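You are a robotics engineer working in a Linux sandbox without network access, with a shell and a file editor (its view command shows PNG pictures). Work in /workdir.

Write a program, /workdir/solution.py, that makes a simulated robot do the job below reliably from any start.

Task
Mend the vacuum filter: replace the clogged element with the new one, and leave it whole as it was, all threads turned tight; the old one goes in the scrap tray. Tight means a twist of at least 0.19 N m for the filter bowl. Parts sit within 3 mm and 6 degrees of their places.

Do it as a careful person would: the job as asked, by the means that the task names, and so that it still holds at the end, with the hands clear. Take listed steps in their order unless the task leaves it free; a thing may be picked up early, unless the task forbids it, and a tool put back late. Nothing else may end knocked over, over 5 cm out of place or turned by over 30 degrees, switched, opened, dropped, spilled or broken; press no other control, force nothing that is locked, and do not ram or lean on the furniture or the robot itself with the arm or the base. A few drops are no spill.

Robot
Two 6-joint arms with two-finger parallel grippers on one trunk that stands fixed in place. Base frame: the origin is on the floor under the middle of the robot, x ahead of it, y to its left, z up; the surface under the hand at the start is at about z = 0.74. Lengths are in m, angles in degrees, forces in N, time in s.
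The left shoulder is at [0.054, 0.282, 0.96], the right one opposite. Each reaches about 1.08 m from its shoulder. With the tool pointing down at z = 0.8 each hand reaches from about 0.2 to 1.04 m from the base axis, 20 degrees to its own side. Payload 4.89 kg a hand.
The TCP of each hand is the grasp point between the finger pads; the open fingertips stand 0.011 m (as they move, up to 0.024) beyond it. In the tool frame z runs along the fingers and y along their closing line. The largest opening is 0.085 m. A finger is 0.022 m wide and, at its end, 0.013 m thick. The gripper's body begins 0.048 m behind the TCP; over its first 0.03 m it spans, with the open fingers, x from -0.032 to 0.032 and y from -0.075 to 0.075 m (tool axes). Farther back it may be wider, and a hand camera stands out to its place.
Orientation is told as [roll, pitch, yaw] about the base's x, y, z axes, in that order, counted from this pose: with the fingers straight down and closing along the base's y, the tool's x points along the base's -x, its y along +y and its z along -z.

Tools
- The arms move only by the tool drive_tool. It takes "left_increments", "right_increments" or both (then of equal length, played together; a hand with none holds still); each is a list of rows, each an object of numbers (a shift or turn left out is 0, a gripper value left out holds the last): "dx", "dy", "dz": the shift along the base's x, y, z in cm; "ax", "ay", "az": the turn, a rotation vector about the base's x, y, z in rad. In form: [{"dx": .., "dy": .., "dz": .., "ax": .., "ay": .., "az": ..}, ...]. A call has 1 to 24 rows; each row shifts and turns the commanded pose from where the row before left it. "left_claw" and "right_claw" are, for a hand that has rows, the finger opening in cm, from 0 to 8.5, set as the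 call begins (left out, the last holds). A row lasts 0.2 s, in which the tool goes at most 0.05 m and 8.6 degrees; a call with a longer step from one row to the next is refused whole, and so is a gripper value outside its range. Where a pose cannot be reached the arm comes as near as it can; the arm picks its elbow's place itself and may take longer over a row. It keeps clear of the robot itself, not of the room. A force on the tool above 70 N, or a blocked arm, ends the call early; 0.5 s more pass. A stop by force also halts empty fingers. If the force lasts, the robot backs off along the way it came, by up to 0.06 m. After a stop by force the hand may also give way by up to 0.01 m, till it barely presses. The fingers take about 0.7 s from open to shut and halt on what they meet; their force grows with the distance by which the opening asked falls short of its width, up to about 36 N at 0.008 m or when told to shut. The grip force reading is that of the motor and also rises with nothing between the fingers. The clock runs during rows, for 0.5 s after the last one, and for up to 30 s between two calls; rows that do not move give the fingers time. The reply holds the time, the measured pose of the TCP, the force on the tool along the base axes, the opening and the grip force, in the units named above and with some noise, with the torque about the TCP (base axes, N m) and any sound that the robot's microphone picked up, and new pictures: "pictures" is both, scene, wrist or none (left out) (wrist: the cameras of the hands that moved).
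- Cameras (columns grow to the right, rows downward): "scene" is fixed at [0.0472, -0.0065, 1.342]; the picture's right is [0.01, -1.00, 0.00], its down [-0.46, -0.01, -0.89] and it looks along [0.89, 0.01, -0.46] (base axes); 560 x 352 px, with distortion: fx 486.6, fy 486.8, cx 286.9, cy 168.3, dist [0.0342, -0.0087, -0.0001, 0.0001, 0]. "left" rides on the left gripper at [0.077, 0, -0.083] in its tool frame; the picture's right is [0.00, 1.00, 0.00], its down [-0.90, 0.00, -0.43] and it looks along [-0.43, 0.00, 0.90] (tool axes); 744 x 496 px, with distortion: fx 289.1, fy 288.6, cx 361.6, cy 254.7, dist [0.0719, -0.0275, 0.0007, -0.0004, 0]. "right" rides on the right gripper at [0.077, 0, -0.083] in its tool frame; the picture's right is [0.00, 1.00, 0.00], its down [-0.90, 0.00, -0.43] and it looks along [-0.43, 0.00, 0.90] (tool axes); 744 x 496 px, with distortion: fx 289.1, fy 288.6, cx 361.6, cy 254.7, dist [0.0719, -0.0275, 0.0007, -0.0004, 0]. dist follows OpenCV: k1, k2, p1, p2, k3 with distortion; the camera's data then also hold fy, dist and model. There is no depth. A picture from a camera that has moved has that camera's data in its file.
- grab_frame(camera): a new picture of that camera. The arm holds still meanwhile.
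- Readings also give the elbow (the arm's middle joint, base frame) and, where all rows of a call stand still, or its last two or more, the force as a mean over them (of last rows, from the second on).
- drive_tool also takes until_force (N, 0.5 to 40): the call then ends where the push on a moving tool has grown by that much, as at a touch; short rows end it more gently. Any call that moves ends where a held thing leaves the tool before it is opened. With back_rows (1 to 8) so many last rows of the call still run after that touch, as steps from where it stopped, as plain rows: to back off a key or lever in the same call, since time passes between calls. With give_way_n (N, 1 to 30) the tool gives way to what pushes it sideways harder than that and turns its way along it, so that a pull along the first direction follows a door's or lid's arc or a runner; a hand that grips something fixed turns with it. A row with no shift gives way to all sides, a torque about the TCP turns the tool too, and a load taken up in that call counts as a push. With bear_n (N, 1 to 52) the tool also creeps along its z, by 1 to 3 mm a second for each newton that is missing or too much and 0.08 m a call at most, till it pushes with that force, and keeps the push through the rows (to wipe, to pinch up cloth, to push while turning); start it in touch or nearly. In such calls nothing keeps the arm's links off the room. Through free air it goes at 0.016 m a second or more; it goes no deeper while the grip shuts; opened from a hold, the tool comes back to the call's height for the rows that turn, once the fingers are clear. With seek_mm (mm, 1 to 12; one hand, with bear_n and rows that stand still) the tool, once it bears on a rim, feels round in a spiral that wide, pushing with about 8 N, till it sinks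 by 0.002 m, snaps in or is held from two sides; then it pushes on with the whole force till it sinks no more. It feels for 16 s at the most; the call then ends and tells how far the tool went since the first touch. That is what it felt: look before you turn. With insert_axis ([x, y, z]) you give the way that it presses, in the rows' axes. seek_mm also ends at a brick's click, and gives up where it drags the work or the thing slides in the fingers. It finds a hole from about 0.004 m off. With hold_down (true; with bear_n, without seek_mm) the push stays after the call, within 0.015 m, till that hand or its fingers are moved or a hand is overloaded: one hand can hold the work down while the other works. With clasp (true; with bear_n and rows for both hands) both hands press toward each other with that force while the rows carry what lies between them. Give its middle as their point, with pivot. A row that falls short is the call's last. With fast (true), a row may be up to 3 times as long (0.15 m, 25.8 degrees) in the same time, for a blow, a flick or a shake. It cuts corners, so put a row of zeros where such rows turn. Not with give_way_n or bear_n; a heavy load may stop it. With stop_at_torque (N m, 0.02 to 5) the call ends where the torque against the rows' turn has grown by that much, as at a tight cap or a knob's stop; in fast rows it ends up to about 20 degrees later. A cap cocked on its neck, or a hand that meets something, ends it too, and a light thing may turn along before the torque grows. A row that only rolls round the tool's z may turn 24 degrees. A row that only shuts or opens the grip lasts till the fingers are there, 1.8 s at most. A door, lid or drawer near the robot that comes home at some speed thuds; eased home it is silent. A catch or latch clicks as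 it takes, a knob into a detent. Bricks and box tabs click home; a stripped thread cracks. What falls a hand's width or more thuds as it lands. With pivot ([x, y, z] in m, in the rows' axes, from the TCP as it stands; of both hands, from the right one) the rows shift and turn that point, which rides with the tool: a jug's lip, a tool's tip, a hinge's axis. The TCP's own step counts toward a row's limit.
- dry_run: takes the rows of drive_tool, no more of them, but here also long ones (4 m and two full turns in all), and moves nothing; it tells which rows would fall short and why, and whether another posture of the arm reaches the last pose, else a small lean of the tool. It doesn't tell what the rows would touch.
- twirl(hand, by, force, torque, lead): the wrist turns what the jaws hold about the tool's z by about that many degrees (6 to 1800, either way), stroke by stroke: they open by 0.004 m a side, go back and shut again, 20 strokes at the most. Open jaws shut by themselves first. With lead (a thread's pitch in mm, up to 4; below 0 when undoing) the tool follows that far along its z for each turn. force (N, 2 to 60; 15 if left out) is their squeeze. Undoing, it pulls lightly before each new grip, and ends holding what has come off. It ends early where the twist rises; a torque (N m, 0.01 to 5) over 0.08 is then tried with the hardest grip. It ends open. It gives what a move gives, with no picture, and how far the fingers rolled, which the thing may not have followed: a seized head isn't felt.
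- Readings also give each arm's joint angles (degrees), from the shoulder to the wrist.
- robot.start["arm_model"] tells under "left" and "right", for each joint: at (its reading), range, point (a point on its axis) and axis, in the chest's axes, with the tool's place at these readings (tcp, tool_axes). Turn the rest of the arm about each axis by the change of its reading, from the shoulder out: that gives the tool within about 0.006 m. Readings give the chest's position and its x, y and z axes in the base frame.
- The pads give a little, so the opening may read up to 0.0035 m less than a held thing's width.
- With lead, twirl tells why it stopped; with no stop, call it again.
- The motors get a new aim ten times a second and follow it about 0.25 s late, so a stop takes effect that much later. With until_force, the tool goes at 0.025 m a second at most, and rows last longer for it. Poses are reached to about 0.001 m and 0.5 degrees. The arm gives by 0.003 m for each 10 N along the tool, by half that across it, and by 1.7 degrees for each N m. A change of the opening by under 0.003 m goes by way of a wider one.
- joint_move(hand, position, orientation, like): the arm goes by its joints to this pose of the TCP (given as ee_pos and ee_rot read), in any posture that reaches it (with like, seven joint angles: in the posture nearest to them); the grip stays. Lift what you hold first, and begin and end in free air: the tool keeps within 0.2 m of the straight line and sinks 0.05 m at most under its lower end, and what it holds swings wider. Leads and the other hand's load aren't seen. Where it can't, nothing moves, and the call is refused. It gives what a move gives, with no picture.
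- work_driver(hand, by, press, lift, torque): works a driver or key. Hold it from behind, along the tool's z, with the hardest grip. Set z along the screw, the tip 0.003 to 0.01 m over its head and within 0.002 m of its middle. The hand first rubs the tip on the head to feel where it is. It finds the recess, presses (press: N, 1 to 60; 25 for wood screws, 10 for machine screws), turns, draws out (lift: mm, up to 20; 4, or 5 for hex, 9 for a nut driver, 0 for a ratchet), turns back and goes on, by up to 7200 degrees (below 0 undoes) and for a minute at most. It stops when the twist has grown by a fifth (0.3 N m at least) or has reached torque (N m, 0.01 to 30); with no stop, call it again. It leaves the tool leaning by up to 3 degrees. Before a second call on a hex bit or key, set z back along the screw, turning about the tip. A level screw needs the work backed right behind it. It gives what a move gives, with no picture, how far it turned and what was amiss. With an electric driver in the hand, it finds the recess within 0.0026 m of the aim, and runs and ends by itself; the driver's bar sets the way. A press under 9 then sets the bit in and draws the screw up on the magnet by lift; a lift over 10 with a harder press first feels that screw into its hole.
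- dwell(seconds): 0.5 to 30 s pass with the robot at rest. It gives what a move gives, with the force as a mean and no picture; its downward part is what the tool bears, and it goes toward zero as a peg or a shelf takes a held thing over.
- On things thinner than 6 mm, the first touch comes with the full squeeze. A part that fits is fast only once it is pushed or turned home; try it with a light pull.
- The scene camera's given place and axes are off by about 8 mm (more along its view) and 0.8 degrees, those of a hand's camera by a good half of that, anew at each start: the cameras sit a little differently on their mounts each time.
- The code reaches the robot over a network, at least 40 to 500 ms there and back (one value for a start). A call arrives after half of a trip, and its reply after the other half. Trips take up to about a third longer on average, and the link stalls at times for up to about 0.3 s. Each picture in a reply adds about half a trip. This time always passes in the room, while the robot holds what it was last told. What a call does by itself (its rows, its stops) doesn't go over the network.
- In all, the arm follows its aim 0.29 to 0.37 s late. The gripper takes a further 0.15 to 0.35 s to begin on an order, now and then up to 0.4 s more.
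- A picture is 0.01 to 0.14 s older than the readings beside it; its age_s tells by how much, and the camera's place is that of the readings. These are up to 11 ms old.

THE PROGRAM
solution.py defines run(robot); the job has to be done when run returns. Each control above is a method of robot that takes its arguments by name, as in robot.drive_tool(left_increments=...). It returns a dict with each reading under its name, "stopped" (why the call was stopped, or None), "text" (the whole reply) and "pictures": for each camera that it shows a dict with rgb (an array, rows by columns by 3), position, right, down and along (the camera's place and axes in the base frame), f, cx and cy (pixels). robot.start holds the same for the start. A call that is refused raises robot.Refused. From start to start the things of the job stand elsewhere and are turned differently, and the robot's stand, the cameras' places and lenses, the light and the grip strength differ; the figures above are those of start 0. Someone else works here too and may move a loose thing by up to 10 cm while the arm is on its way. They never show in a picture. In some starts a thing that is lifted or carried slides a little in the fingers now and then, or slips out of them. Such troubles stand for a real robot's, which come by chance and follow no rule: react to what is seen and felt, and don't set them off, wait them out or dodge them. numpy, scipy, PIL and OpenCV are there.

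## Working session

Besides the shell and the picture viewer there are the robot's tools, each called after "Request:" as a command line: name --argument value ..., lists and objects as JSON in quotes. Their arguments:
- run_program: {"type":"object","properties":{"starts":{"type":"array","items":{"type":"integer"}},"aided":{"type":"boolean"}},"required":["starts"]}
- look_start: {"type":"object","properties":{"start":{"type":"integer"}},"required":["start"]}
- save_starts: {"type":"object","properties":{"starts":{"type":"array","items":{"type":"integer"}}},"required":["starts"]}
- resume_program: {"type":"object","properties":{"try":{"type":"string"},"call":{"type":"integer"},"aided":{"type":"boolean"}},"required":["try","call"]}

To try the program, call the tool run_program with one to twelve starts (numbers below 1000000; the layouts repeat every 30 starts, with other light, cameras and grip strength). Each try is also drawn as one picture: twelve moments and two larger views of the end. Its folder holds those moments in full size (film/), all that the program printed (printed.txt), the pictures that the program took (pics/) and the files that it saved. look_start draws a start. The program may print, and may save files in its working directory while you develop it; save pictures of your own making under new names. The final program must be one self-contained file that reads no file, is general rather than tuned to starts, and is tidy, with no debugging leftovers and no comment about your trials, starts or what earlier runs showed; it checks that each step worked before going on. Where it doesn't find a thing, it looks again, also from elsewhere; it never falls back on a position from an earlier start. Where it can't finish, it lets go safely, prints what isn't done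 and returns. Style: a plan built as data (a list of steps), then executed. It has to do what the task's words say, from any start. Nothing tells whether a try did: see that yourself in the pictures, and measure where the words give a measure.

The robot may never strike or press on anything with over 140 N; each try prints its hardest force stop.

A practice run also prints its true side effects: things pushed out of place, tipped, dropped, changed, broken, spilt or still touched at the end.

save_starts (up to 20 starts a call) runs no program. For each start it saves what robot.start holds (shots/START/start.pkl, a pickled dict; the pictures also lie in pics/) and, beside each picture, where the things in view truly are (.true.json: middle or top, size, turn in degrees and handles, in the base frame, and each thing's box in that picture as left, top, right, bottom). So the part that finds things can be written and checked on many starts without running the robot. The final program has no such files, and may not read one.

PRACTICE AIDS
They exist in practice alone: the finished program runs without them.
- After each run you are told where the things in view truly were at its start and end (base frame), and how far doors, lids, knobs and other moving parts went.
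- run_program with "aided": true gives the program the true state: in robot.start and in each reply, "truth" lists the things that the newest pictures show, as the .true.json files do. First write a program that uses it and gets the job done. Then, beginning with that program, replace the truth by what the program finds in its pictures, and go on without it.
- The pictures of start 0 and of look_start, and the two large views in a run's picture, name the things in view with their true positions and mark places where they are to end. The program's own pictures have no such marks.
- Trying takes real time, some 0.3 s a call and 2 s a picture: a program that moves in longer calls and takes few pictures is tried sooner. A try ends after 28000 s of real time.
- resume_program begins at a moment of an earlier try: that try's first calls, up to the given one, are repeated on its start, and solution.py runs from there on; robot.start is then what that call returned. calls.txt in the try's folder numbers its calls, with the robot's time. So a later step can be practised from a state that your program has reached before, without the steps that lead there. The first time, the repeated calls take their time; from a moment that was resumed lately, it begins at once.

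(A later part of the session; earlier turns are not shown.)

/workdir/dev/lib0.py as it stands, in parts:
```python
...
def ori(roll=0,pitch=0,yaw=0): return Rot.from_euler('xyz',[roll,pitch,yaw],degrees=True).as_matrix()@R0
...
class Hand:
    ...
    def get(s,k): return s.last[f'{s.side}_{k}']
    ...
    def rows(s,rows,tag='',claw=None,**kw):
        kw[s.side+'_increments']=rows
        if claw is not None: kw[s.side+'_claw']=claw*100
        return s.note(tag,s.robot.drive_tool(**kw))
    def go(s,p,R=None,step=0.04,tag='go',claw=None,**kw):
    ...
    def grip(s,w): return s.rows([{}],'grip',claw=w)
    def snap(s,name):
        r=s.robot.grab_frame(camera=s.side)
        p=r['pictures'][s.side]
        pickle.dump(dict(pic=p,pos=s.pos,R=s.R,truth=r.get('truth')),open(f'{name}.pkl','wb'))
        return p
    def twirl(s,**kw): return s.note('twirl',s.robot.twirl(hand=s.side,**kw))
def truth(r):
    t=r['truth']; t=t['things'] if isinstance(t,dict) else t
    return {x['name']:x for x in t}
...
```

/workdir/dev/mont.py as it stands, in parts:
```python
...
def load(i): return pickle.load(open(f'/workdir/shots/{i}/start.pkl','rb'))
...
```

```bash
cd /workdir; head -12 runs/003_start2/printed.txt | cut -c1-400; cat runs/003_start2/calls.txt | tr '\n' ';'
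```

```text
[go] t=1.5 pos=[0.4494, -0.0495, 1.078] rot=[0.0, -0.2, 0.0] F=[0.3, -0.1, -0.4] M=[0.01, 0.0, -0.02] gap=0.085 g=0.1 J=[29.1, 4.5, 0.0, 94.8, 99.4, 90.1, 29.1] stop=None
[go] t=4.1 pos=[0.4851, 0.0994, 0.8913] rot=[0.0, 0.1, 0.1] F=[-0.1, 0.1, 0.0] M=[-0.02, -0.01, 0.0] gap=0.085 g=0.1 J=[39.2, 30.7, 0.0, 88.7, 119.4, 90.0, 39.2] stop=None
[go] t=5.5 pos=[0.4854, 0.1, 0.8289] rot=[0.0, 0.1, 0.1] F=[0.7, -0.5, -0.4] M=[-0.05, -0.02, -0.03] gap=0.085 g=0.0 J=[39.2, 35.4, 0.0, 91.7, 127.1, 90.0, 39.2] stop=None
[go] t=6.7 pos=[0.4857, 0.1006, 0.8279] rot=[0.0, 0.1, 0.1] F=[0.5, 0.7, 0.0] M=[0.0, 0.01, 0.0] gap=0.085 g=0.1 J=[39.2, 35.4, 0.0, 91.8, 127.2, 90.0, 39.2] stop=None
[grip] t=9.7 pos=[0.4857, 0.1002, 0.8282] rot=[-0.1, 0.0, 0.1] F=[2.7, -2.0, -0.3] M=[-0.01, 0.0, 0.0] gap=0.0532 g=36.3 J=[39.3, 35.4, 0.0, 91.8, 127.2, 90.1, 39.3] stop=None
[twirl] t=30.5 pos=[0.4852, 0.1009, 0.8292] rot=[-0.1, 0.0, 179.9] F=[0.6, 0.0, 0.0] M=[0.04, 0.0, 0.0] gap=0.0665 g=0.0 J=[39.2, 35.2, 0.0, 91.9, 127.0, 89.9, -140.7] stop=None
    TEXT: ['fingers rolled: -180.0', 'strokes: 3']
dict_keys(['stopped', 'text', 'clock', 'left_ee_pos', 'left_ee_rot', 'left_ft_force', 'left_mean force', 'left_moment', 'left_finger_gap', 'left_grasp_force', 'left_joint angles', 'left_elbow', 'right_ee_pos', 'right_ee_rot', 'right_ft_force', 'right_mean force', 'right_moment', 'right_finger_gap', 'right_grasp_force', 'right_joint angles', 'right_elbow', 'chest position', 'chest axes', 'fingers r
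{'name': 'filter bowl', 'centre': [0.485, 0.1, 0.818], 'size': [0.057, 0.057, 0.07], 'yaw': 91.0, 'tilt': 0, 'foot_top_z': [0.784, 0.853]}
[twirl] t=61.9 pos=[0.4846, 0.1, 0.8323] rot=[0.0, -0.1, -179.7] F=[-0.4, 0.4, -0.6] M=[0.05, 0.01, 0.02] gap=0.0665 g=0.0 J=[39.3, 35.0, 0.0, 91.7, 126.6, 89.9, -141.0] stop=None
    TEXT: ['fingers rolled: -180.0', 'strokes: 3']
{'name': 'filter bowl', 'centre': [0.485, 0.1, 0.82], 'size': [0.057, 0.057, 0.07], 'yaw': -89.0, 'tilt': 0, 'foot_top_z': [0.785, 0.855]}
1 1.5 s drive_tool;2 4.1 s drive_tool;3 5.5 s drive_tool;4 6.7 s drive_tool;5 7.1 s grab_frame;6 9.7 s drive_tool;7 10.0 s grab_frame;8 30.5 s twirl;9 30.8 s grab_frame;10 61.9 s twirl;11 62.3 s grab_frame;12 93.2 s twirl;13 93.6 s grab_frame;14 124.8 s twirl;15 125.2 s grab_frame;16 155.8 s twirl;17 156.2 s grab_frame;18 188.4 s twirl;19 188.7 s grab_frame;20 206.2 s twirl;21 206.6 s grab_frame;
```

View /workdir/runs/003_start2/film.png

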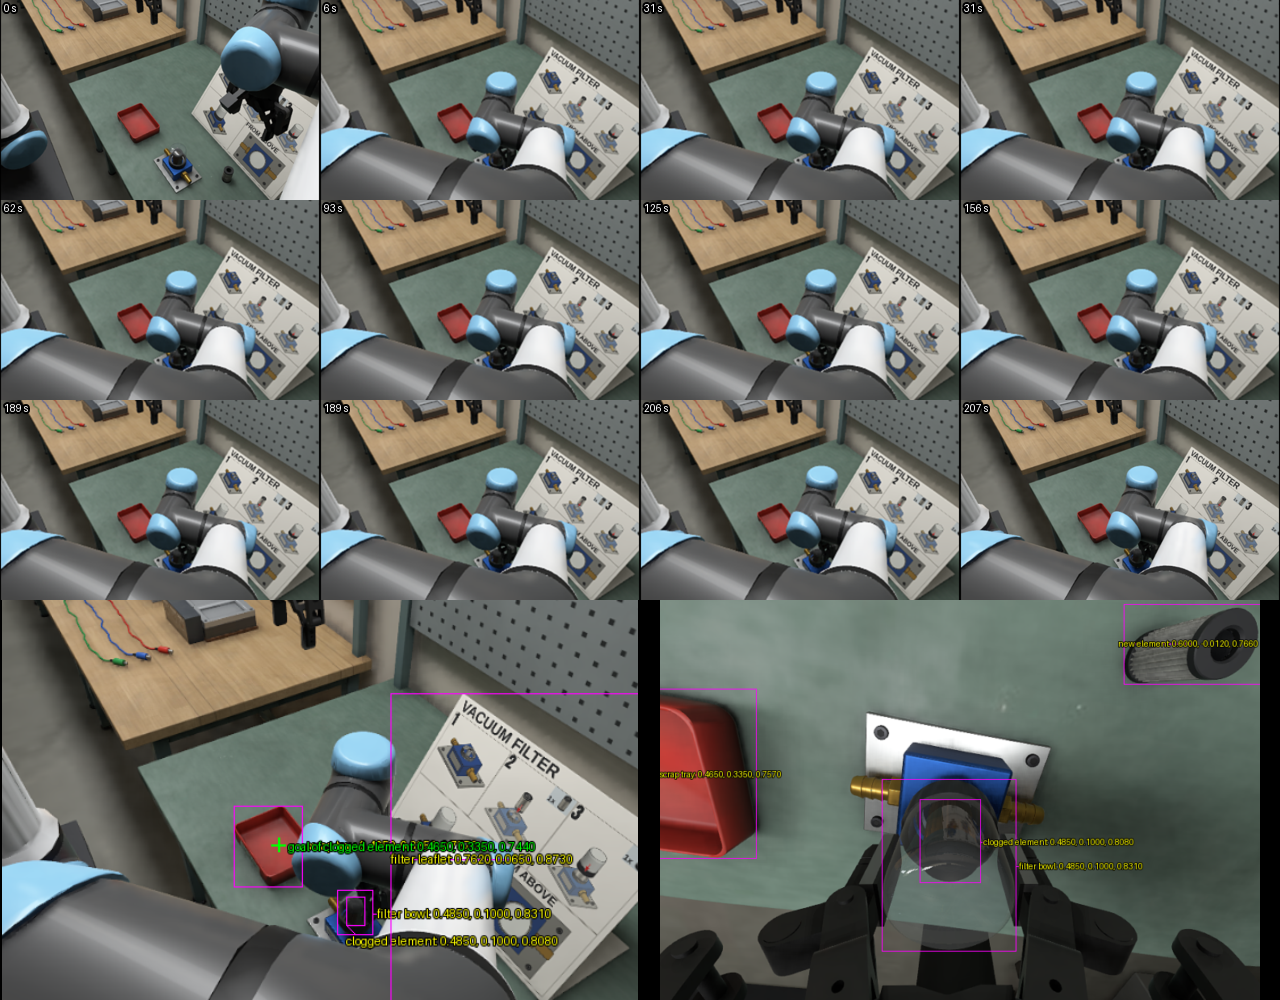

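```bash
cd /workdir; cat > dev/e3.py <<'E'
def tr(h,*names):
    r=h.robot.grab_frame(camera=h.side); T=truth(r)
    for n in names:
        t=T.get(n); print('    TRUE',n,None if t is None else (t['centre'],t['yaw'],t['tilt'],t['foot_top_z']))
def run(robot):
    h=Hand(robot,'right')
    f=np.array([0.485,0.1,0]); e=np.array([0.6,-0.012,0]); Z=np.array([0,0,1.])
    h.go(f+Z*0.91,step=0.01)
    h.go(f+Z*0.91,ori(0,0,-85)); h.go(f+Z*0.91,ori()); h.snap('bowl_held')
    s=np.array([0.42,-0.06,0])
    h.go(s+Z*0.91,ori()); h.go(s+Z*0.80,ori()); h.go(s+Z*0.78,ori(),until_force=4,tag='setdown')
    h.grip(0.085); h.go(s+Z*0.88); h.snap('bowl_down'); tr(h,'filter bowl')
    h.go(f+Z*0.88,ori()); h.snap('old'); h.go(f+Z*0.826,ori(),claw=0.05); h.grip(0); h.snap('old_held')
    for i in range(12):
        h.rows([{'dz':0.1}]*2+[{}]*2,'pull')
    tr(h,'clogged element')
    h.go(f+Z*0.89,ori()); h.snap('old_up')
    t=np.array([0.465,0.335,0])
    h.go(t+Z*0.89); h.go(t+Z*0.81); h.go(t+Z*0.77,until_force=4,tag='tray'); h.grip(0.06); h.go(t+Z*0.9)
    h.go(f+Z*0.9); h.go(f+Z*0.84); h.snap('spigot');  h.go(f+Z*0.9)
    h.go(e+Z*0.9); h.go(e+Z*0.784); h.go(e+Z*0.784); h.grip(0); h.snap('new_held'); h.go(e+Z*0.88); h.go(f+Z*0.88); h.go(f+Z*0.855); h.snap('new_over')
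    for i in range(17):
        r=h.rows([{'dz':-0.1}]*2+[{}]*2,'push')
        if h.get('ft_force')[2]>30: break
    tr(h,'new element')
E
cat dev/lib0.py dev/e3.py > solution.py
```

```text
(no output)
```

Request:
resume_program --try "003_start2" --call 21 --aided true

```text
start 2: the program crashed; ended at 221 s after 0 calls; force stops 0; side effects: none; picture: runs/004_start2/film.png
truly, at the start (base frame, m): new element middle [0.6, -0.012, 0.766], turned 106.0 degrees; filter bowl middle [0.485, 0.1, 0.817], turned -90.0 degrees; clogged element middle [0.485, 0.1, 0.808], turned -90.0 degrees; scrap top [0.465, 0.335, 0.744], turned -90.0 degrees; filter leaflet middle [0.762, 0.065, 0.873], turned -91.0 degrees; wet pulp pot middle [0.515, -0.24, 0.756], turned -103.0 degrees; white sensor block middle [0.715, -0.22, 0.749], turned 12.0 degrees; scrap tray middle [0.465, 0.335, 0.757], turned -90.0 degrees
truly, at the end (base frame, m): new element middle [0.6, -0.012, 0.766], turned 106.0 degrees; filter bowl middle [0.485, 0.1, 0.826], turned 90.0 degrees; clogged element middle [0.485, 0.1, 0.808], turned -90.0 degrees; scrap top [0.465, 0.335, 0.744], turned -90.0 degrees; scrap tray middle [0.465, 0.335, 0.757], turned -90.0 degrees; filter leaflet middle [0.762, 0.065, 0.873], turned -91.0 degrees; white sensor block middle [0.715, -0.22, 0.749], turned 12.0 degrees
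Traceback (most recent call last):
  File "solution.py", line 56, in run
    h.go(f+Z*0.91,step=0.01)
    ~~~~^^^^^^^^^^^^^^^^^^^^
  File "solution.py", line 25, in go
    d=np.array(p)-s.pos
                  ^^^^^
  File "solution.py", line 11, in pos
    def pos(s): return np.array(s.get('ee_pos'))
                                ~~~~~^^^^^^^^^^
  File "solution.py", line 9, in get
    def get(s,k): return s.last[f'{s.side}_{k}']
                         ~~~~~~^^^^^^^^^^^^^^^^^
KeyError: 'right_ee_pos'
```

```bash
cd /workdir; python3 - <<'E'
s=open('dev/e3.py').read()
s=s.replace("""    h.go(f+Z*0.91,step=0.01)
""","""    h.go([0.45,-0.05,1.08],ori()); h.go(f+Z*0.89,ori()); h.go(f+Z*0.83,ori()); h.go(f+Z*0.83,ori())
    for i in range(3):
        r=h.twirl(by=-1500,force=30,lead=-3)
        if r['stopped']: break
    h.go(f+Z*0.91,step=0.01)
""")
open('dev/e3.py','w').write(s)
E
cat dev/lib0.py dev/e3.py > solution.py
```

```text
(no output)
```

Request:
run_program --starts '[2]' --aided true

```text
start 2: the program ran to its end; ended at 201 s after 62 calls; force stops 0; side effects: vf old is still touched; picture: runs/005_start2/film.png
truly, at the start (base frame, m): new element middle [0.6, -0.012, 0.766], turned 106.0 degrees; filter bowl middle [0.485, 0.1, 0.817], turned -90.0 degrees; clogged element middle [0.485, 0.1, 0.808], turned -90.0 degrees; scrap top [0.465, 0.335, 0.744], turned -90.0 degrees; filter leaflet middle [0.762, 0.065, 0.873], turned -91.0 degrees; wet pulp pot middle [0.515, -0.24, 0.756], turned -103.0 degrees; white sensor block middle [0.715, -0.22, 0.749], turned 12.0 degrees; scrap tray middle [0.465, 0.335, 0.757], turned -90.0 degrees
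truly, at the end (base frame, m): new element middle [0.6, -0.012, 0.766], turned 106.0 degrees; filter bowl middle [0.078, 0.19, 0.073], turned -10.0 degrees; clogged element middle [0.486, 0.1, 0.808], turned -90.0 degrees; scrap top [0.465, 0.335, 0.744], turned -90.0 degrees; scrap tray middle [0.465, 0.335, 0.757], turned -90.0 degrees; filter leaflet middle [0.762, 0.065, 0.873], turned -91.0 degrees; wet pulp pot middle [0.515, -0.24, 0.756], turned -103.0 degrees; white sensor block middle [0.715, -0.22, 0.749], turned 12.0 degrees
hed as far as the arm can: row 1 (row 1: joint 6 at its end (1 is at the shoulder); short by 0.021 m and 1.0 degrees)']
[go] t=182.3 pos=[0.5078, 0.0794, 0.8798] rot=[2.1, 0.0, -147.2] F=[-0.1, -0.6, 0.4] M=[0.01, 0.03, 0.01] gap=0.0605 g=0.1 J=[37.3, 31.4, 0.0, 89.3, 120.6, 92.1, -175.5] stop=None
    TEXT: ['right hand out of reach, approached as far as the arm can: row 1 (row 1: joint 6 at its end (1 is at the shoulder); short by 0.024 m and 1.0 degrees)']
[grip] t=184.4 pos=[0.5076, 0.0796, 0.8798] rot=[2.1, 0.1, -147.2] F=[0.0, -0.1, 0.0] M=[0.03, 0.02, 0.01] gap=0.0 g=24.2 J=[37.3, 31.4, 0.0, 89.3, 120.6, 92.1, -175.5] stop=None
[go] t=186.1 pos=[0.5144, 0.0715, 0.8814] rot=[2.1, 0.0, -148.2] F=[0.6, 0.7, -0.6] M=[0.02, 0.04, 0.0] gap=0.0 g=23.7 J=[36.5, 31.4, 0.0, 89.4, 120.6, 92.1, -175.5] stop=None
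    TEXT: ['right hand out of reach, approached as far as the arm can: row 1 (row 1: joint 6 at its end (1 is at the shoulder); short by 0.023 m and 1.0 degrees)']
[go] t=187.6 pos=[0.4838, 0.1008, 0.8794] rot=[2.2, 0.1, -148.0] F=[-0.2, 0.5, 0.0] M=[-0.02, 0.0, 0.01] gap=0.0 g=23.5 J=[40.1, 31.8, 0.0, 88.8, 120.3, 92.1, -171.8] stop=None
[go] t=188.8 pos=[0.4857, 0.1005, 0.8587] rot=[2.1, -0.1, -148.1] F=[-2.0, -1.8, 6.8] M=[-0.02, 0.1, -0.04] gap=0.0 g=23.7 J=[39.9, 33.3, 0.0, 89.9, 123.0, 92.0, -172.0] stop=None
[push] t=191.2 pos=[0.4857, 0.1005, 0.8587] rot=[2.0, 0.0, -148.0] F=[-2.1, -2.8, 11.5] M=[-0.06, 0.19, 0.03] gap=0.0 g=23.8 J=[39.9, 33.4, 0.0, 89.9, 123.0, 92.0, -172.0] stop=None
[push] t=193.0 pos=[0.4857, 0.1005, 0.8587] rot=[2.0, 0.0, -148.0] F=[-3.8, -3.9, 16.2] M=[-0.07, 0.22, 0.02] gap=0.0 g=23.7 J=[39.9, 33.4, 0.0, 89.9, 123.0, 91.9, -172.0] stop=None
[push] t=194.8 pos=[0.4857, 0.1005, 0.8587] rot=[2.0, 0.0, -148.0] F=[-4.5, -4.6, 20.7] M=[-0.07, 0.22, 0.01] gap=0.0 g=23.7 J=[39.9, 33.4, 0.0, 89.9, 123.0, 91.9, -172.1] stop=None
[push] t=196.6 pos=[0.4857, 0.1006, 0.8587] rot=[2.0, 0.0, -147.9] F=[-5.0, -5.8, 24.3] M=[-0.06, 0.29, 0.0] gap=0.0 g=23.9 J=[39.9, 33.4, 0.0, 89.9, 123.0, 91.9, -172.1] stop=None
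[push] t=198.4 pos=[0.4856, 0.1007, 0.8587] rot=[1.9, 0.0, -147.9] F=[-4.0, -6.6, 29.2] M=[-0.08, 0.32, 0.01] gap=0.0 g=24.2 J=[39.9, 33.4, 0.0, 89.8, 123.0, 91.8, -172.1] stop=None
[push] t=200.2 pos=[0.4856, 0.101, 0.8587] rot=[2.2, -0.1, -148.0] F=[-6.1, -6.9, 33.2] M=[-0.03, 0.32, 0.01] gap=0.0 g=24.1 J=[40.0, 33.5, 0.0, 89.5, 122.6, 92.2, -171.9] stop=None
    TRUE new element ([0.6, -0.012, 0.766], 106.0, 0, [0.74, 0.792])
```

```bash
cd /workdir; sed 's/ J=.*stop/ stop/' runs/005_start2/printed.txt | cut -c1-200 | head -48
```

```text
[go] t=1.6 pos=[0.4487, -0.0499, 1.0782] rot=[0.0, -0.2, 0.0] F=[0.2, -0.1, -0.5] M=[0.01, -0.01, -0.02] gap=0.085 g=0.1 stop=None
[go] t=4.0 pos=[0.4862, 0.0987, 0.8917] rot=[-0.1, 0.1, 0.1] F=[0.0, 0.2, -0.1] M=[-0.03, -0.01, 0.0] gap=0.085 g=0.1 stop=None
[go] t=5.4 pos=[0.4843, 0.1005, 0.8305] rot=[0.0, 0.1, 0.1] F=[0.6, -0.6, -0.5] M=[-0.04, -0.03, -0.03] gap=0.085 g=0.0 stop=None
[go] t=6.6 pos=[0.4857, 0.1005, 0.8305] rot=[0.0, 0.1, 0.1] F=[0.5, 0.7, 0.0] M=[0.0, 0.01, 0.0] gap=0.085 g=0.1 stop=None
[twirl] t=70.3 pos=[0.4855, 0.1012, 0.8383] rot=[0.2, -0.5, -169.9] F=[0.4, -0.3, -0.3] M=[-0.01, -0.01, -0.01] gap=0.0672 g=0.1 stop=None
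    TEXT: ['fingers rolled: -731.0', 'strokes: 6']
[twirl] t=118.8 pos=[0.4852, 0.1012, 0.8482] rot=[-0.2, -0.2, -169.8] F=[0.6, 0.0, -0.6] M=[-0.02, -0.04, -0.03] gap=0.0535 g=36.4 stop=it has come off its thread and is still held
    TEXT: ['fingers rolled: -540.0', 'strokes: 4', 'stopped: it has come off its thread and is still held']
[go] t=121.3 pos=[0.484, 0.0985, 0.9096] rot=[-0.2, -0.2, -169.8] F=[0.2, 0.0, -0.8] M=[-0.02, -0.02, -0.01] gap=0.0535 g=36.6 stop=None
[go] t=123.1 pos=[0.4834, 0.1002, 0.9095] rot=[0.2, -0.1, -145.3] F=[0.6, 0.1, -0.7] M=[-0.03, 0.01, 0.04] gap=0.0535 g=36.5 stop=None
    TEXT: ['right hand out of reach, approached as far as the arm can: row 4 (row 4: joint 6 at its end (1 is at the shoulder); short by 0.001 m and 6.0 degrees)']
[go] t=124.3 pos=[0.4835, 0.1008, 0.9106] rot=[0.2, -0.1, -145.4] F=[0.2, -0.5, -0.7] M=[-0.01, 0.0, 0.0] gap=0.0535 g=36.1 stop=None
    TEXT: ['right hand out of reach, approached as far as the arm can: row 1 (row 1: joint 6 at its end (1 is at the shoulder); short by 0.001 m and 8.0 degrees)']
[go] t=126.1 pos=[0.4829, 0.1012, 0.9094] rot=[0.2, -0.1, -145.4] F=[0.1, -0.2, -1.6] M=[0.01, -0.03, -0.02] gap=0.0535 g=36.3 stop=None
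    TEXT: ['right hand out of reach, approached as far as the arm can: row 1 (row 1: joint 6 at its end (1 is at the shoulder); short by 0.009 m and 8.0 degrees)']
[go] t=127.3 pos=[0.4828, 0.1008, 0.9086] rot=[0.6, -0.1, -145.0] F=[0.2, -0.2, -0.6] M=[-0.01, 0.02, -0.01] gap=0.0535 g=36.6 stop=None
    TEXT: ['right hand out of reach, approached as far as the arm can: row 1 (row 1: joint 6 at its end (1 is at the shoulder); short by 0.01 m and 8.0 degrees)']
[setdown] t=128.5 pos=[0.4824, 0.1011, 0.9082] rot=[0.6, -0.1, -145.0] F=[-0.3, 0.4, -0.7] M=[-0.01, 0.01, 0.06] gap=0.0535 g=36.9 stop=None
    TEXT: ['right hand out of reach, approached as far as the arm can: row 1 (row 1: joint 6 at its end (1 is at the shoulder); short by 0.011 m and 8.0 degrees)']
[grip] t=130.4 pos=[0.4825, 0.101, 0.9081] rot=[0.6, -0.1, -145.0] F=[0.5, 0.1, -0.5] M=[0.0, 0.01, 0.01] gap=0.0851 g=0.0 stop=None
    TEXT: ['heard: thud']
[go] t=131.6 pos=[0.4722, 0.0805, 0.9057] rot=[0.9, 0.2, -145.4] F=[0.0, -0.8, 0.4] M=[0.0, 0.01, 0.0] gap=0.0851 g=0.0 stop=None
    TEXT: ['right hand out of reach, approached as far as the arm can: row 1 (row 1: joint 6 at its end (1 is at the shoulder); short by 0.013 m and 1.0 degrees)', 'heard: thud']
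    TRUE filter bowl ([0.078, 0.19, 0.073], -10.0, 92, [0.033, 0.114])
[go] t=133.9 pos=[0.4715, 0.0818, 0.9054] rot=[0.9, 0.1, -145.4] F=[-0.5, -0.3, -0.2] M=[0.0, 0.0, -0.02] gap=0.0851 g=0.1 stop=None
    TEXT: ['right hand out of reach, approached as far as the arm can: row 1 (row 1: joint 6 at its end (1 is at the shoulder); short by 0.002 m and 8.0 degrees)']
[go] t=136.3 pos=[0.4703, 0.0827, 0.9039] rot=[1.1, -0.4, -145.5] F=[0.7, 0.0, -0.5] M=[0.02, -0.03, -0.01] gap=0.0505 g=0.0 stop=None
    TEXT: ['right hand out of reach, approached as far as the arm can: row 1 (row 1: joint 6 at its end (1 is at the shoulder); short by 0.004 m and 8.0 degrees)']
[grip] t=138.1 pos=[0.4703, 0.0827, 0.904] rot=[1.2, -0.4, -145.5] F=[0.5, 0.4, -1.1] M=[-0.01, -0.03, 0.0] gap=0.0 g=29.9 stop=None
[pull] t=140.5 pos=[0.47, 0.0825, 0.9066] rot=[1.1, -0.4, -145.5] F=[0.3, 0.7, -0.5] M=[0.0, 0.05, 0.0] gap=0.0 g=29.8 stop=None
[pull] t=142.2 pos=[0.4713, 0.0821, 0.9081] rot=[1.2, -0.2, -145.5] F=[-0.4, -1.1, 0.7] M=[-0.01, 0.01, 0.01] gap=0.0 g=30.0 stop=None
[pull] t=144.1 pos=[0.4705, 0.0827, 0.9106] rot=[1.2, -0.2, -145.5] F=[-0.7, -0.1, -0.2] M=[-0.04, -0.01, 0.02] gap=0.0 g=30.0 stop=None
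[pull] t=145.9 pos=[0.4707, 0.0824, 0.9122] rot=[1.1, -0.4, -145.4] F=[-0.6, 0.1, 0.3] M=[0.0, 0.01, 0.03] gap=0.0 g=30.1 stop=None
[pull] t=147.7 pos=[0.4711, 0.0815, 0.9148] rot=[1.1, -0.4, -145.4] F=[0.6, 0.2, -0.5] M=[0.03, 0.0, 0.02] gap=0.0 g=30.4 stop=None
[pull] t=149.5 pos=[0.47, 0.082, 0.9172] rot=[1.1, -0.4, -145.4] F=[-0.4, 0.4, 0.1] M=[0.01, -0.02, -0.01] gap=0.0 g=30.0 stop=None
[pull] t=151.3 pos=[0.4712, 0.0821, 0.917] rot=[1.1, -0.3, -145.5] F=[0.6, 0.4, 0.6] M=[0.01, -0.02, -0.03] gap=0.0 g=29.9 stop=None
[pull] t=153.1 pos=[0.471, 0.0818, 0.9217] rot=[1.1, -0.3, -145.5] F=[0.1, -0.6, -0.4] M=[0.0, 0.01, -0.02] gap=0.0 g=30.2 stop=None
[pull] t=154.9 pos=[0.4701, 0.0817, 0.9219] rot=[1.1, -0.3, -145.5] F=[0.4, -0.1, 0.5] M=[0.0, 0.01, -0.02] gap=0.0 g=30.1 stop=None
[pull] t=156.7 pos=[0.4707, 0.0813, 0.9245] rot=[1.1, -0.3, -145.5] F=[-0.1, -0.1, 0.3] M=[0.01, 0.0, -0.03] gap=0.0 g=30.1 stop=None
[pull] t=158.7 pos=[0.4699, 0.0811, 0.9258] rot=[1.1, -0.3, -145.5] F=[0.5, -0.3, -0.4] M=[-0.04, 0.02, 0.02] gap=0.0 g=29.6 stop=None
[pull] t=160.5 pos=[0.4706, 0.082, 0.9279] rot=[1.1, -0.3, -145.5] F=[-0.7, 0.5, -0.3] M=[0.04, 0.02, 0.05] gap=0.0 g=29.8 stop=None
    TRUE clogged element ([0.485, 0.1, 0.808], -90.0, 0, [0.782, 0.834])
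[go] t=162.2 pos=[0.4711, 0.0833, 0.9283] rot=[1.1, -0.5, -145.5] F=[-0.3, 0.3, -0.2] M=[0.0, -0.01, 0.0] gap=0.0 g=30.0 stop=None
    TEXT: ['right hand out of reach, approached as far as the arm can: row 1 (row 1: joint 6 at its end (1 is at the shoulder); short by 0.002 m and 8.0 degrees)']
[go] t=165.2 pos=[0.4634, 0.335, 0.8912] rot=[1.2, -0.5, -145.6] F=[-0.2, -0.2, -0.4] M=[-0.01, -0.04, 0.0] gap=0.0 g=29.8 stop=None
[go] t=166.8 pos=[0.4661, 0.3346, 0.808] rot=[1.2, -0.4, -145.6] F=[-0.2, 0.9, 0.4] M=[0.0, 0.03, 0.0] gap=0.0 g=30.5 stop=None
[tray] t=169.3 pos=[0.4643, 0.335, 0.7696] rot=[1.2, -0.4, -145.6] F=[0.1, 0.3, -0.5] M=[0.02, 0.01, -0.03] gap=0.0 g=29.5 stop=None
[grip] t=171.3 pos=[0.4643, 0.335, 0.7695] rot=[1.2, -0.4, -145.2] F=[-1.1, 0.5, -0.5] M=[-0.01, -0.03, -0.04] gap=0.0605 g=0.0 stop=None
```

```bash
cd /workdir; cat > dev/lib1.py <<'E'
import numpy as np, cv2, pickle, math
from scipy.spatial.transform import Rotation as Rot
R0=np.diag([-1.,1,-1]); Z=np.array([0,0,1.])
def ori(yaw=0,pitch=0,roll=0): return Rot.from_euler('xyz',[roll,pitch,yaw],degrees=True).as_matrix()@R0
def wrap(a): return (a+180)%360-180
class Hand:
    def __init__(s,robot,side):
        s.robot=robot; s.side=side; s.last=robot.start
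        if 'right_ee_pos' not in s.last: s.last=robot.dwell(seconds=0.5)
        s.sync()
    def get(s,k): return s.last[f'{s.side}_{k}']
    @property
    def pos(s): return np.array(s.get('ee_pos'))
    @property
    def R(s): r=s.get('ee_rot'); return ori(r[2],r[1],r[0])
    @property
    def heading(s): return s.get('joint angles')[0]*(1 if s.side=='right' else -1)
    def sync(s):
        r=s.get('ee_rot'); s.aim=np.array([*s.pos,s.heading+wrap(r[2]-s.heading),r[1],r[0]])
    def note(s,tag,r):
        s.last=r
        print(f"[{tag}] t={r['clock']} p={s.get('ee_pos')} r={s.get('ee_rot')} F={r.get(s.side+'_mean force',s.get('ft_force'))} M={s.get('moment')} gap={s.get('finger_gap')} g={s.get('grasp_force')}")
        extra=[l for l in r['text'].split('\n') if not l.startswith(('clock','left_','right_','chest','right joints','left joints'))]
        if extra: print('    TEXT:',extra)
        return r
    def plan(s,p=None,yaw=None,pitch=None,step=0.04,turn=8):
        goal=s.aim.copy(); goal[5]=0
        if p is not None: goal[:3]=p
        if yaw is not None: goal[3]=yaw
        if pitch is not None: goal[4]=pitch
        d=goal-s.aim
        n=max(1,math.ceil(np.linalg.norm(d[:3])/step),math.ceil(np.linalg.norm(d[3:])/turn))
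        P=[s.aim+d*i/n for i in range(n+1)]
        rows=[dict(zip(('dx','dy','dz','ax','ay','az'),map(float,[*((b-a)[:3]*100),*Rot.from_matrix(ori(*b[3:])@ori(*a[3:]).T).as_rotvec()]))) for a,b in zip(P,P[1:])]
        return rows,goal
    def rows(s,rows,tag='',claw=None,**kw):
        kw[s.side+'_increments']=rows
        if claw is not None: kw[s.side+'_claw']=claw*100
        return s.note(tag,s.robot.drive_tool(**kw))
    def go(s,p=None,yaw=None,pitch=None,step=0.04,turn=8,tag='go',claw=None,rest=0,**kw):
        rows,goal=s.plan(p,yaw,pitch,step,turn); rows+=[{}]*rest
        for i in range(0,len(rows),24):
            r=s.rows(rows[i:i+24],tag,claw,**kw)
            if r['stopped'] or 'out of reach' in r['text'] or 'bear_n' in kw: s.sync(); return r
        s.aim=goal
        if np.linalg.norm(s.get('ft_force'))<2.5: s.aim[:3]+=0.3*(s.pos-s.aim[:3])
        return r
    def grip(s,w,n=1): return s.rows([{}]*n,'grip',claw=w)
    def snap(s,name=None,*names):
        r=s.robot.grab_frame(camera=s.side)
        p=r['pictures'][s.side]
        if name: pickle.dump(dict(pic=p,pos=s.pos,R=s.R,truth=r.get('truth')),open(f'{name}.pkl','wb'))
        if names:
            T=truth(r)
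            for n in names:
                t=T.get(n); print('    TRUE',n,None if t is None else (t['centre'],t['yaw'],t['tilt'],t['foot_top_z']))
        return r
    def twirl(s,**kw): r=s.note('twirl',s.robot.twirl(hand=s.side,**kw)); s.sync(); return r
def truth(r):
    t=r['truth']; t=t['things'] if isinstance(t,dict) else t
    return {x['name']:x for x in t}
E
cat > dev/e4.py <<'E'
def run(robot):
    h=Hand(robot,'right')
    f=np.array([0.485,0.1,0]); e=np.array([0.6,-0.012,0]); t=np.array([0.465,0.335,0])
    print(robot.dry_run(right_increments=[{'dx':50,'dy':40},{'dz':-10}]))
    h.go([0.45,-0.05,1.08],0,0); h.go(f+Z*0.89,-60); h.go(f+Z*0.828)
    z=0.828
    for i in range(9):
        h.grip(0,3)
        h.go(f+Z*(z+0.0015),120,turn=12,tag='undo',rest=3)
        z+=0.0015
        if i>=5:
            h.go(f+Z*(z+0.003),tag='pull',rest=3)
            if h.last['right_mean force'][2]>-3: break
            h.go(f+Z*z)
        h.grip(0.07); h.go(yaw=-60,turn=22)
    h.snap(None,'filter bowl')
    h.go(f+Z*0.9,step=0.01)
    h.go(yaw=0); h.snap('bowl_held','filter bowl')
    s=np.array([0.42,-0.06,0])
    h.go(s+Z*0.90); h.go(s+Z*0.80); h.go(s+Z*0.775,until_force=4,tag='setdown')
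    h.grip(0.085); h.go(s+Z*0.88); h.snap('bowl_down','filter bowl')
    h.go(f+Z*0.88); h.snap('old'); h.go(f+Z*0.826,claw=0.05); h.grip(0); h.snap('old_held')
    for i in range(9):
        h.go(h.aim[:3]+Z*0.002,rest=2,tag='pull')
    h.snap(None,'clogged element')
    h.go(f+Z*0.89); h.snap('old_up')
    h.go(t+Z*0.89); h.go(t+Z*0.81); h.go(t+Z*0.77,until_force=4,tag='tray'); h.grip(0.06); h.go(t+Z*0.9); h.snap('tray')
    h.go(f+Z*0.9); h.go(f+Z*0.84); h.snap('spigot');  h.go(f+Z*0.9)
    h.go(e+Z*0.9); h.go(e+Z*0.784); h.grip(0); h.snap('new_held'); h.go(e+Z*0.88); h.go(f+Z*0.88); h.go(f+Z*0.855); h.snap('new_over','new element')
    for i in range(22):
        r=h.go(h.aim[:3]-Z*0.002,rest=2,tag='push')
        if h.get('ft_force')[2]>25: break
    h.snap(None,'new element')
E
cat dev/lib1.py dev/e4.py > solution.py
```

```text
(no output)
```

Request:
run_program --starts '[2]' --aided true

```text
start 2: the program ran to its end; ended at 176 s after 94 calls; force stops 0; side effects: vf new is still touched; picture: runs/006_start2/film.png
truly, at the start (base frame, m): new element middle [0.6, -0.012, 0.766], turned 106.0 degrees; filter bowl middle [0.485, 0.1, 0.817], turned -90.0 degrees; clogged element middle [0.485, 0.1, 0.808], turned -90.0 degrees; scrap top [0.465, 0.335, 0.744], turned -90.0 degrees; filter leaflet middle [0.762, 0.065, 0.873], turned -91.0 degrees; wet pulp pot middle [0.515, -0.24, 0.756], turned -103.0 degrees; white sensor block middle [0.715, -0.22, 0.749], turned 12.0 degrees; scrap tray middle [0.465, 0.335, 0.757], turned -90.0 degrees
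truly, at the end (base frame, m): new element middle [0.485, 0.1, 0.808], turned 106.0 degrees; filter bowl middle [0.419, -0.059, 0.775], turned 151.0 degrees; clogged element middle [0.464, 0.335, 0.77], turned -90.0 degrees; scrap top [0.465, 0.335, 0.744], turned -90.0 degrees; scrap tray middle [0.465, 0.335, 0.757], turned -90.0 degrees; filter leaflet middle [0.762, 0.065, 0.873], turned -91.0 degrees; white sensor block middle [0.715, -0.22, 0.749], turned 12.0 degrees
push] t=144.3 p=[0.4841, 0.0999, 0.8513] r=[0.0, 0.0, 0.1] F=[-0.11, 0.23, -0.28] M=[0.02, -0.01, 0.02] gap=0.0288 g=37.0
[push] t=146.0 p=[0.4856, 0.0995, 0.8495] r=[0.0, 0.0, 0.1] F=[-0.17, 0.35, -0.37] M=[0.02, -0.02, -0.01] gap=0.0288 g=36.3
[push] t=147.6 p=[0.4856, 0.0991, 0.8473] r=[0.0, 0.0, 0.1] F=[-0.12, 0.09, -0.14] M=[0.0, 0.0, -0.03] gap=0.0288 g=36.6
[push] t=149.2 p=[0.4848, 0.0989, 0.8445] r=[0.0, 0.0, 0.1] F=[0.28, -0.04, -0.1] M=[-0.02, 0.02, 0.0] gap=0.0288 g=36.4
[push] t=150.8 p=[0.4855, 0.0989, 0.8434] r=[0.0, 0.0, 0.1] F=[-0.12, -0.07, -0.22] M=[-0.03, 0.01, -0.01] gap=0.0288 g=36.7
[push] t=152.4 p=[0.4859, 0.1001, 0.8419] r=[0.1, -0.1, 0.2] F=[0.81, 0.67, 2.47] M=[0.04, -0.04, -0.01] gap=0.0288 g=37.1
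[push] t=154.1 p=[0.4859, 0.0991, 0.839] r=[0.2, 0.0, 0.2] F=[1.67, 2.18, 2.81] M=[0.1, -0.05, 0.0] gap=0.0288 g=36.4
[push] t=155.7 p=[0.4858, 0.1003, 0.8376] r=[0.2, 0.0, 0.2] F=[1.42, 2.45, 0.76] M=[0.09, -0.09, 0.02] gap=0.0288 g=36.5
[push] t=157.3 p=[0.4852, 0.0995, 0.8358] r=[0.2, 0.0, 0.2] F=[1.28, 2.37, 0.57] M=[0.07, -0.03, 0.0] gap=0.0288 g=36.7
[push] t=158.9 p=[0.4853, 0.1001, 0.8342] r=[0.1, 0.0, 0.2] F=[0.98, 2.15, 0.43] M=[0.05, -0.04, 0.0] gap=0.0288 g=36.7
[push] t=160.5 p=[0.486, 0.0999, 0.8329] r=[0.1, 0.0, 0.2] F=[1.04, 2.49, 0.57] M=[0.09, -0.02, 0.01] gap=0.0288 g=36.5
[push] t=162.1 p=[0.485, 0.0995, 0.8309] r=[0.1, 0.0, 0.2] F=[1.27, 2.14, 0.53] M=[0.06, -0.06, -0.04] gap=0.0288 g=36.0
[push] t=163.8 p=[0.4856, 0.1009, 0.8285] r=[0.1, 0.0, 0.2] F=[1.6, 2.7, 0.81] M=[0.11, -0.07, 0.04] gap=0.0288 g=36.6
[push] t=165.4 p=[0.4857, 0.0999, 0.827] r=[0.1, 0.0, 0.2] F=[1.44, 2.89, 1.86] M=[0.07, -0.04, -0.03] gap=0.0288 g=36.9
[push] t=167.0 p=[0.4857, 0.0999, 0.8269] r=[0.2, -0.1, 0.2] F=[0.38, 1.35, 7.52] M=[-0.02, 0.06, -0.01] gap=0.0288 g=37.0
[push] t=168.6 p=[0.4858, 0.1, 0.8269] r=[0.2, -0.1, 0.2] F=[-0.84, 0.51, 12.39] M=[-0.04, 0.11, -0.02] gap=0.0288 g=37.1
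[push] t=170.3 p=[0.4858, 0.1, 0.8269] r=[0.2, -0.1, 0.2] F=[-0.87, -0.3, 14.91] M=[-0.08, 0.12, -0.02] gap=0.0288 g=37.2
[push] t=171.9 p=[0.4858, 0.1, 0.8269] r=[0.2, -0.2, 0.2] F=[0.03, -2.16, 18.86] M=[-0.11, 0.17, 0.0] gap=0.0288 g=37.0
[push] t=173.5 p=[0.4858, 0.1001, 0.8269] r=[0.1, -0.2, 0.2] F=[-0.68, -3.02, 23.55] M=[-0.1, 0.21, 0.01] gap=0.0288 g=36.9
[push] t=175.1 p=[0.4858, 0.1001, 0.8269] r=[0.1, -0.2, 0.2] F=[-1.6, -3.66, 27.97] M=[-0.16, 0.23, 0.07] gap=0.0288 g=37.0
    TRUE new element ([0.485, 0.1, 0.808], 106.0, 0, [0.782, 0.834])
```

```bash
cd /workdir; grep -v '^\[go\]' runs/006_start2/printed.txt | cut -c1-600 | head -58
```

```text
{'stopped': None, 'text': 'right hand would fall short: row 1, 2 (row 1: joint 3 at its end (1 is at the shoulder); short by 0.412 m and 0.0 degrees; no clear posture reaches the last pose from here)', 'right hand would fall short': 'row 1, 2 (row 1: joint 3 at its end (1 is at the shoulder); short by 0.412 m and 0.0 degrees; no clear posture reaches the last pose from here)', 'truth': [{'name': 'new element', 'centre': [0.6, -0.012, 0.766], 'size': [0.03, 0.03, 0.052], 'yaw': 106.0, 'tilt': 0, 'foot_top_z': [0.74, 0.792]}, {'name': 'filter bowl', 'centre': [0.485, 0.1, 0.817], 'size': [0.057,
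[grip] t=8.9 p=[0.4851, 0.0992, 0.829] r=[0.0, -0.1, -59.9] F=[0.03, 0.06, 0.14] M=[0.03, 0.03, 0.0] gap=0.0527 g=35.8
[undo] t=13.6 p=[0.4851, 0.0997, 0.8303] r=[-0.1, 0.0, 120.1] F=[-3.06, 1.52, 0.48] M=[0.03, 0.0, -0.04] gap=0.0527 g=36.0
[grip] t=15.5 p=[0.4865, 0.0998, 0.8298] r=[-0.1, 0.0, 120.1] F=[-0.73, 0.54, 0.13] M=[0.02, -0.01, 0.02] gap=0.0703 g=0.0
[grip] t=21.1 p=[0.486, 0.0996, 0.8301] r=[-0.1, 0.0, -60.1] F=[-0.58, -0.15, 0.35] M=[0.0, 0.05, -0.02] gap=0.0526 g=36.0
[undo] t=25.7 p=[0.4842, 0.1002, 0.8312] r=[-0.1, -0.2, 119.9] F=[-2.73, 1.4, 0.56] M=[-0.04, -0.06, -0.07] gap=0.0526 g=36.2
[grip] t=27.3 p=[0.4852, 0.1002, 0.8308] r=[-0.1, -0.2, 120.0] F=[-0.96, 0.83, 0.03] M=[-0.02, 0.03, 0.01] gap=0.07 g=0.0
[grip] t=32.3 p=[0.4848, 0.0999, 0.8306] r=[-0.1, 0.0, -60.0] F=[-0.44, -0.18, 0.24] M=[-0.01, 0.01, 0.0] gap=0.053 g=36.0
[undo] t=36.9 p=[0.4848, 0.0998, 0.8332] r=[-0.2, 0.1, 120.2] F=[-2.96, 1.39, 0.51] M=[-0.02, -0.01, -0.06] gap=0.053 g=36.5
[grip] t=38.5 p=[0.4855, 0.0998, 0.8323] r=[-0.2, 0.1, 120.2] F=[-0.71, 0.32, 0.04] M=[-0.01, 0.01, 0.0] gap=0.07 g=0.1
[grip] t=43.4 p=[0.4852, 0.0996, 0.8326] r=[-0.2, 0.0, -60.1] F=[-1.49, 0.53, 0.32] M=[-0.03, -0.01, -0.02] gap=0.053 g=36.8
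[undo] t=48.0 p=[0.4831, 0.1005, 0.835] r=[-0.3, 0.0, 120.4] F=[-3.83, 0.36, 3.13] M=[-0.02, 0.05, -0.04] gap=0.053 g=36.3
[grip] t=50.0 p=[0.4831, 0.1005, 0.835] r=[-0.3, 0.0, 120.5] F=[-0.07, 0.21, -0.05] M=[-0.02, -0.05, 0.03] gap=0.0699 g=0.0
[grip] t=55.0 p=[0.4859, 0.0993, 0.8348] r=[-0.3, -0.1, -59.9] F=[-0.06, 0.09, 0.22] M=[0.01, -0.03, 0.01] gap=0.0533 g=36.3
[undo] t=59.6 p=[0.4851, 0.1013, 0.8363] r=[-0.2, -0.1, 120.3] F=[-1.25, 3.71, -0.23] M=[0.19, -0.13, -0.04] gap=0.0533 g=36.6
[grip] t=61.3 p=[0.4852, 0.0995, 0.8359] r=[-0.2, -0.2, 119.8] F=[-0.2, 0.72, 0.24] M=[0.0, -0.02, 0.0] gap=0.0702 g=0.1
[grip] t=66.8 p=[0.485, 0.0999, 0.8346] r=[-0.2, -0.1, -59.9] F=[0.04, 0.0, 0.02] M=[-0.01, 0.02, 0.01] gap=0.0531 g=36.2
[undo] t=71.3 p=[0.4849, 0.1005, 0.8374] r=[-0.1, -0.3, 120.0] F=[-2.08, 0.98, 0.15] M=[0.03, 0.08, -0.02] gap=0.0531 g=36.6
[pull] t=73.1 p=[0.4853, 0.1002, 0.8396] r=[-0.2, -0.2, 120.0] F=[-0.29, 0.18, -0.83] M=[0.02, 0.01, 0.0] gap=0.0531 g=36.0
    TRUE filter bowl ([0.486, 0.099, 0.829], -89.0, 0, [0.794, 0.864])
    TRUE filter bowl ([0.485, 0.1, 0.889], 151.0, 0, [0.854, 0.924])
[setdown] t=86.2 p=[0.4185, -0.0594, 0.785] r=[-0.1, 0.1, 0.3] F=[-0.5, 0.7, 1.0] M=[-0.04, -0.01, 0.0] gap=0.0531 g=35.9
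    TEXT: ["stopped in row 1 (right hand): the force on the tool changed by as much as was asked; the commanded pose now lies on the row's line, as far along as the tool got"]
[grip] t=87.8 p=[0.4185, -0.0594, 0.7851] r=[-0.1, 0.0, 0.3] F=[0.0, 0.04, -0.17] M=[-0.03, 0.01, 0.0] gap=0.0852 g=0.1
    TRUE filter bowl ([0.419, -0.059, 0.775], 151.0, 0, [0.74, 0.809])
[grip] t=96.1 p=[0.4865, 0.0994, 0.8268] r=[0.2, 0.1, 0.1] F=[-0.03, 2.39, 0.23] M=[0.11, -0.01, 0.04] gap=0.03 g=36.6
[pull] t=98.2 p=[0.4865, 0.0995, 0.8291] r=[0.2, 0.0, 0.1] F=[1.7, 2.77, -1.2] M=[0.09, -0.04, 0.0] gap=0.03 g=37.5
[pull] t=99.9 p=[0.4858, 0.0998, 0.8311] r=[0.2, 0.0, 0.1] F=[1.58, 2.78, -1.09] M=[0.07, -0.06, 0.0] gap=0.03 g=37.3
[pull] t=101.5 p=[0.486, 0.0988, 0.8317] r=[0.2, 0.0, 0.1] F=[1.37, 2.85, -0.64] M=[0.1, -0.02, 0.0] gap=0.03 g=36.8
[pull] t=103.1 p=[0.4862, 0.0994, 0.835] r=[0.2, 0.0, 0.1] F=[1.79, 2.77, -1.02] M=[0.1, -0.07, -0.02] gap=0.03 g=36.7
[pull] t=104.7 p=[0.4853, 0.0995, 0.8364] r=[0.0, 0.1, 0.2] F=[0.64, 0.94, -0.62] M=[0.03, -0.02, 0.0] gap=0.03 g=37.0
[pull] t=106.3 p=[0.4858, 0.1, 0.8393] r=[0.0, 0.1, 0.2] F=[0.48, 0.66, -0.48] M=[0.05, 0.0, -0.01] gap=0.03 g=36.3
[pull] t=107.9 p=[0.4855, 0.0991, 0.8412] r=[0.0, 0.1, 0.2] F=[0.01, 0.12, -0.3] M=[-0.01, 0.0, 0.02] gap=0.03 g=36.8
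[pull] t=109.5 p=[0.4856, 0.0994, 0.8435] r=[0.0, 0.1, 0.2] F=[-0.1, -0.16, -0.17] M=[0.0, 0.02, -0.01] gap=0.03 g=36.3
[pull] t=111.1 p=[0.4859, 0.0996, 0.8455] r=[0.0, 0.1, 0.2] F=[-0.41, -0.03, -0.05] M=[0.03, 0.01, 0.0] gap=0.03 g=36.9
    TRUE clogged element ([0.485, 0.099, 0.826], -90.0, 0, [0.8, 0.852])
[tray] t=119.5 p=[0.4645, 0.3348, 0.789] r=[0.0, 0.1, 0.2] F=[-0.4, 0.4, 2.1] M=[-0.04, 0.01, 0.01] gap=0.03 g=36.8
    TEXT: ["stopped in row 2 (right hand): the force on the tool changed by as much as was asked; the commanded pose now lies on the row's line, as far along as the tool got"]
[grip] t=121.3 p=[0.4645, 0.3348, 0.789] r=[0.0, 0.1, 0.2] F=[0.12, 0.13, 0.04] M=[-0.01, 0.0, -0.03] gap=0.0597 g=0.2
[grip] t=135.2 p=[0.601, -0.0116, 0.7846] r=[0.0, 0.0, 0.1] F=[-0.21, 0.22, 0.03] M=[-0.02, 0.0, 0.02] gap=0.0288 g=36.8
    TRUE new element ([0.484, 0.099, 0.836], 106.0, 0, [0.81, 0.862])
[push] t=142.7 p=[0.4853, 0.0985, 0.8523] r=[0.0, 0.0, 0.1] F=[-0.11, 0.04, -0.04] M=[-0.03, 0.0, -0.01] gap=0.0288 g=36.9
[push] t=144.3 p=[0.4841, 0.0999, 0.8513] r=[0.0, 0.0, 0.1] F=[-0.11, 0.23, -0.28] M=[0.02, -0.01, 0.02] gap=0.0288 g=37.0
[push] t=146.0 p=[0.4856, 0.0995, 0.8495] r=[0.0, 0.0, 0.1] F=[-0.17, 0.35, -0.37] M=[0.02, -0.02, -0.01] gap=0.0288 g=36.3
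[push] t=147.6 p=[0.4856, 0.0991, 0.8473] r=[0.0, 0.0, 0.1] F=[-0.12, 0.09, -0.14] M=[0.0, 0.0, -0.03] gap=0.0288 g=36.6
[push] t=149.2 p=[0.4848, 0.0989, 0.8445] r=[0.0, 0.0, 0.1] F=[0.28, -0.04, -0.1] M=[-0.02, 0.02, 0.0] gap=0.0288 g=36.4
[push] t=150.8 p=[0.4855, 0.0989, 0.8434] r=[0.0, 0.0, 0.1] F=[-0.12, -0.07, -0.22] M=[-0.03, 0.01, -0.01] gap=0.0288 g=36.7
[push] t=152.4 p=[0.4859, 0.1001, 0.8419] r=[0.1, -0.1, 0.2] F=[0.81, 0.67, 2.47] M=[0.04, -0.04, -0.01] gap=0.0288 g=37.1
[push] t=154.1 p=[0.4859, 0.0991, 0.839] r=[0.2, 0.0, 0.2] F=[1.67, 2.18, 2.81] M=[0.1, -0.05, 0.0] gap=0.0288 g=36.4
[push] t=155.7 p=[0.4858, 0.1003, 0.8376] r=[0.2, 0.0, 0.2] F=[1.42, 2.45, 0.76] M=[0.09, -0.09, 0.02] gap=0.0288 g=36.5
[push] t=157.3 p=[0.4852, 0.0995, 0.8358] r=[0.2, 0.0, 0.2] F=[1.28, 2.37, 0.57] M=[0.07, -0.03, 0.0] gap=0.0288 g=36.7
[push] t=158.9 p=[0.4853, 0.1001, 0.8342] r=[0.1, 0.0, 0.2] F=[0.98, 2.15, 0.43] M=[0.05, -0.04, 0.0] gap=0.0288 g=36.7
[push] t=160.5 p=[0.486, 0.0999, 0.8329] r=[0.1, 0.0, 0.2] F=[1.04, 2.49, 0.57] M=[0.09, -0.02, 0.01] gap=0.0288 g=36.5
[push] t=162.1 p=[0.485, 0.0995, 0.8309] r=[0.1, 0.0, 0.2] F=[1.27, 2.14, 0.53] M=[0.06, -0.06, -0.04] gap=0.0288 g=36.0
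[push] t=163.8 p=[0.4856, 0.1009, 0.8285] r=[0.1, 0.0, 0.2] F=[1.6, 2.7, 0.81] M=[0.11, -0.07, 0.04] gap=0.0288 g=36.6
[push] t=165.4 p=[0.4857, 0.0999, 0.827] r=[0.1, 0.0, 0.2] F=[1.44, 2.89, 1.86] M=[0.07, -0.04, -0.03] gap=0.0288 g=36.9
[push] t=167.0 p=[0.4857, 0.0999, 0.8269] r=[0.2, -0.1, 0.2] F=[0.38, 1.35, 7.52] M=[-0.02, 0.06, -0.01] gap=0.0288 g=37.0
[push] t=168.6 p=[0.4858, 0.1, 0.8269] r=[0.2, -0.1, 0.2] F=[-0.84, 0.51, 12.39] M=[-0.04, 0.11, -0.02] gap=0.0288 g=37.1
```

```bash
cd /workdir; cat > dev/sheet.py <<'E'
import sys,pickle,cv2,numpy as np
def sheet(ims,cols,path='/workdir/dev/w.png'):
    while len(ims)%cols: ims.append(np.zeros_like(ims[0]))
    cv2.imwrite(path,np.vstack([np.hstack(ims[i:i+cols]) for i in range(0,len(ims),cols)]))
if __name__=='__main__':
    d=sys.argv[1]; ims=[]
    for n in sys.argv[2:]:
        im=pickle.load(open(f'{d}/{n}.pkl','rb'))['pic']['rgb'][60:496,170:560,::-1].copy()
        cv2.putText(im,n,(5,20),0,0.7,(0,255,255),2); ims.append(im)
    sheet(ims,4)
E
python3 dev/sheet.py runs/006_start2 bowl_held bowl_down old old_held tray spigot new_held new_over; tail -3 runs/006_start2/calls.txt
```

```text
92 173.5 s drive_tool
93 175.1 s drive_tool
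94 175.6 s grab_frame
```

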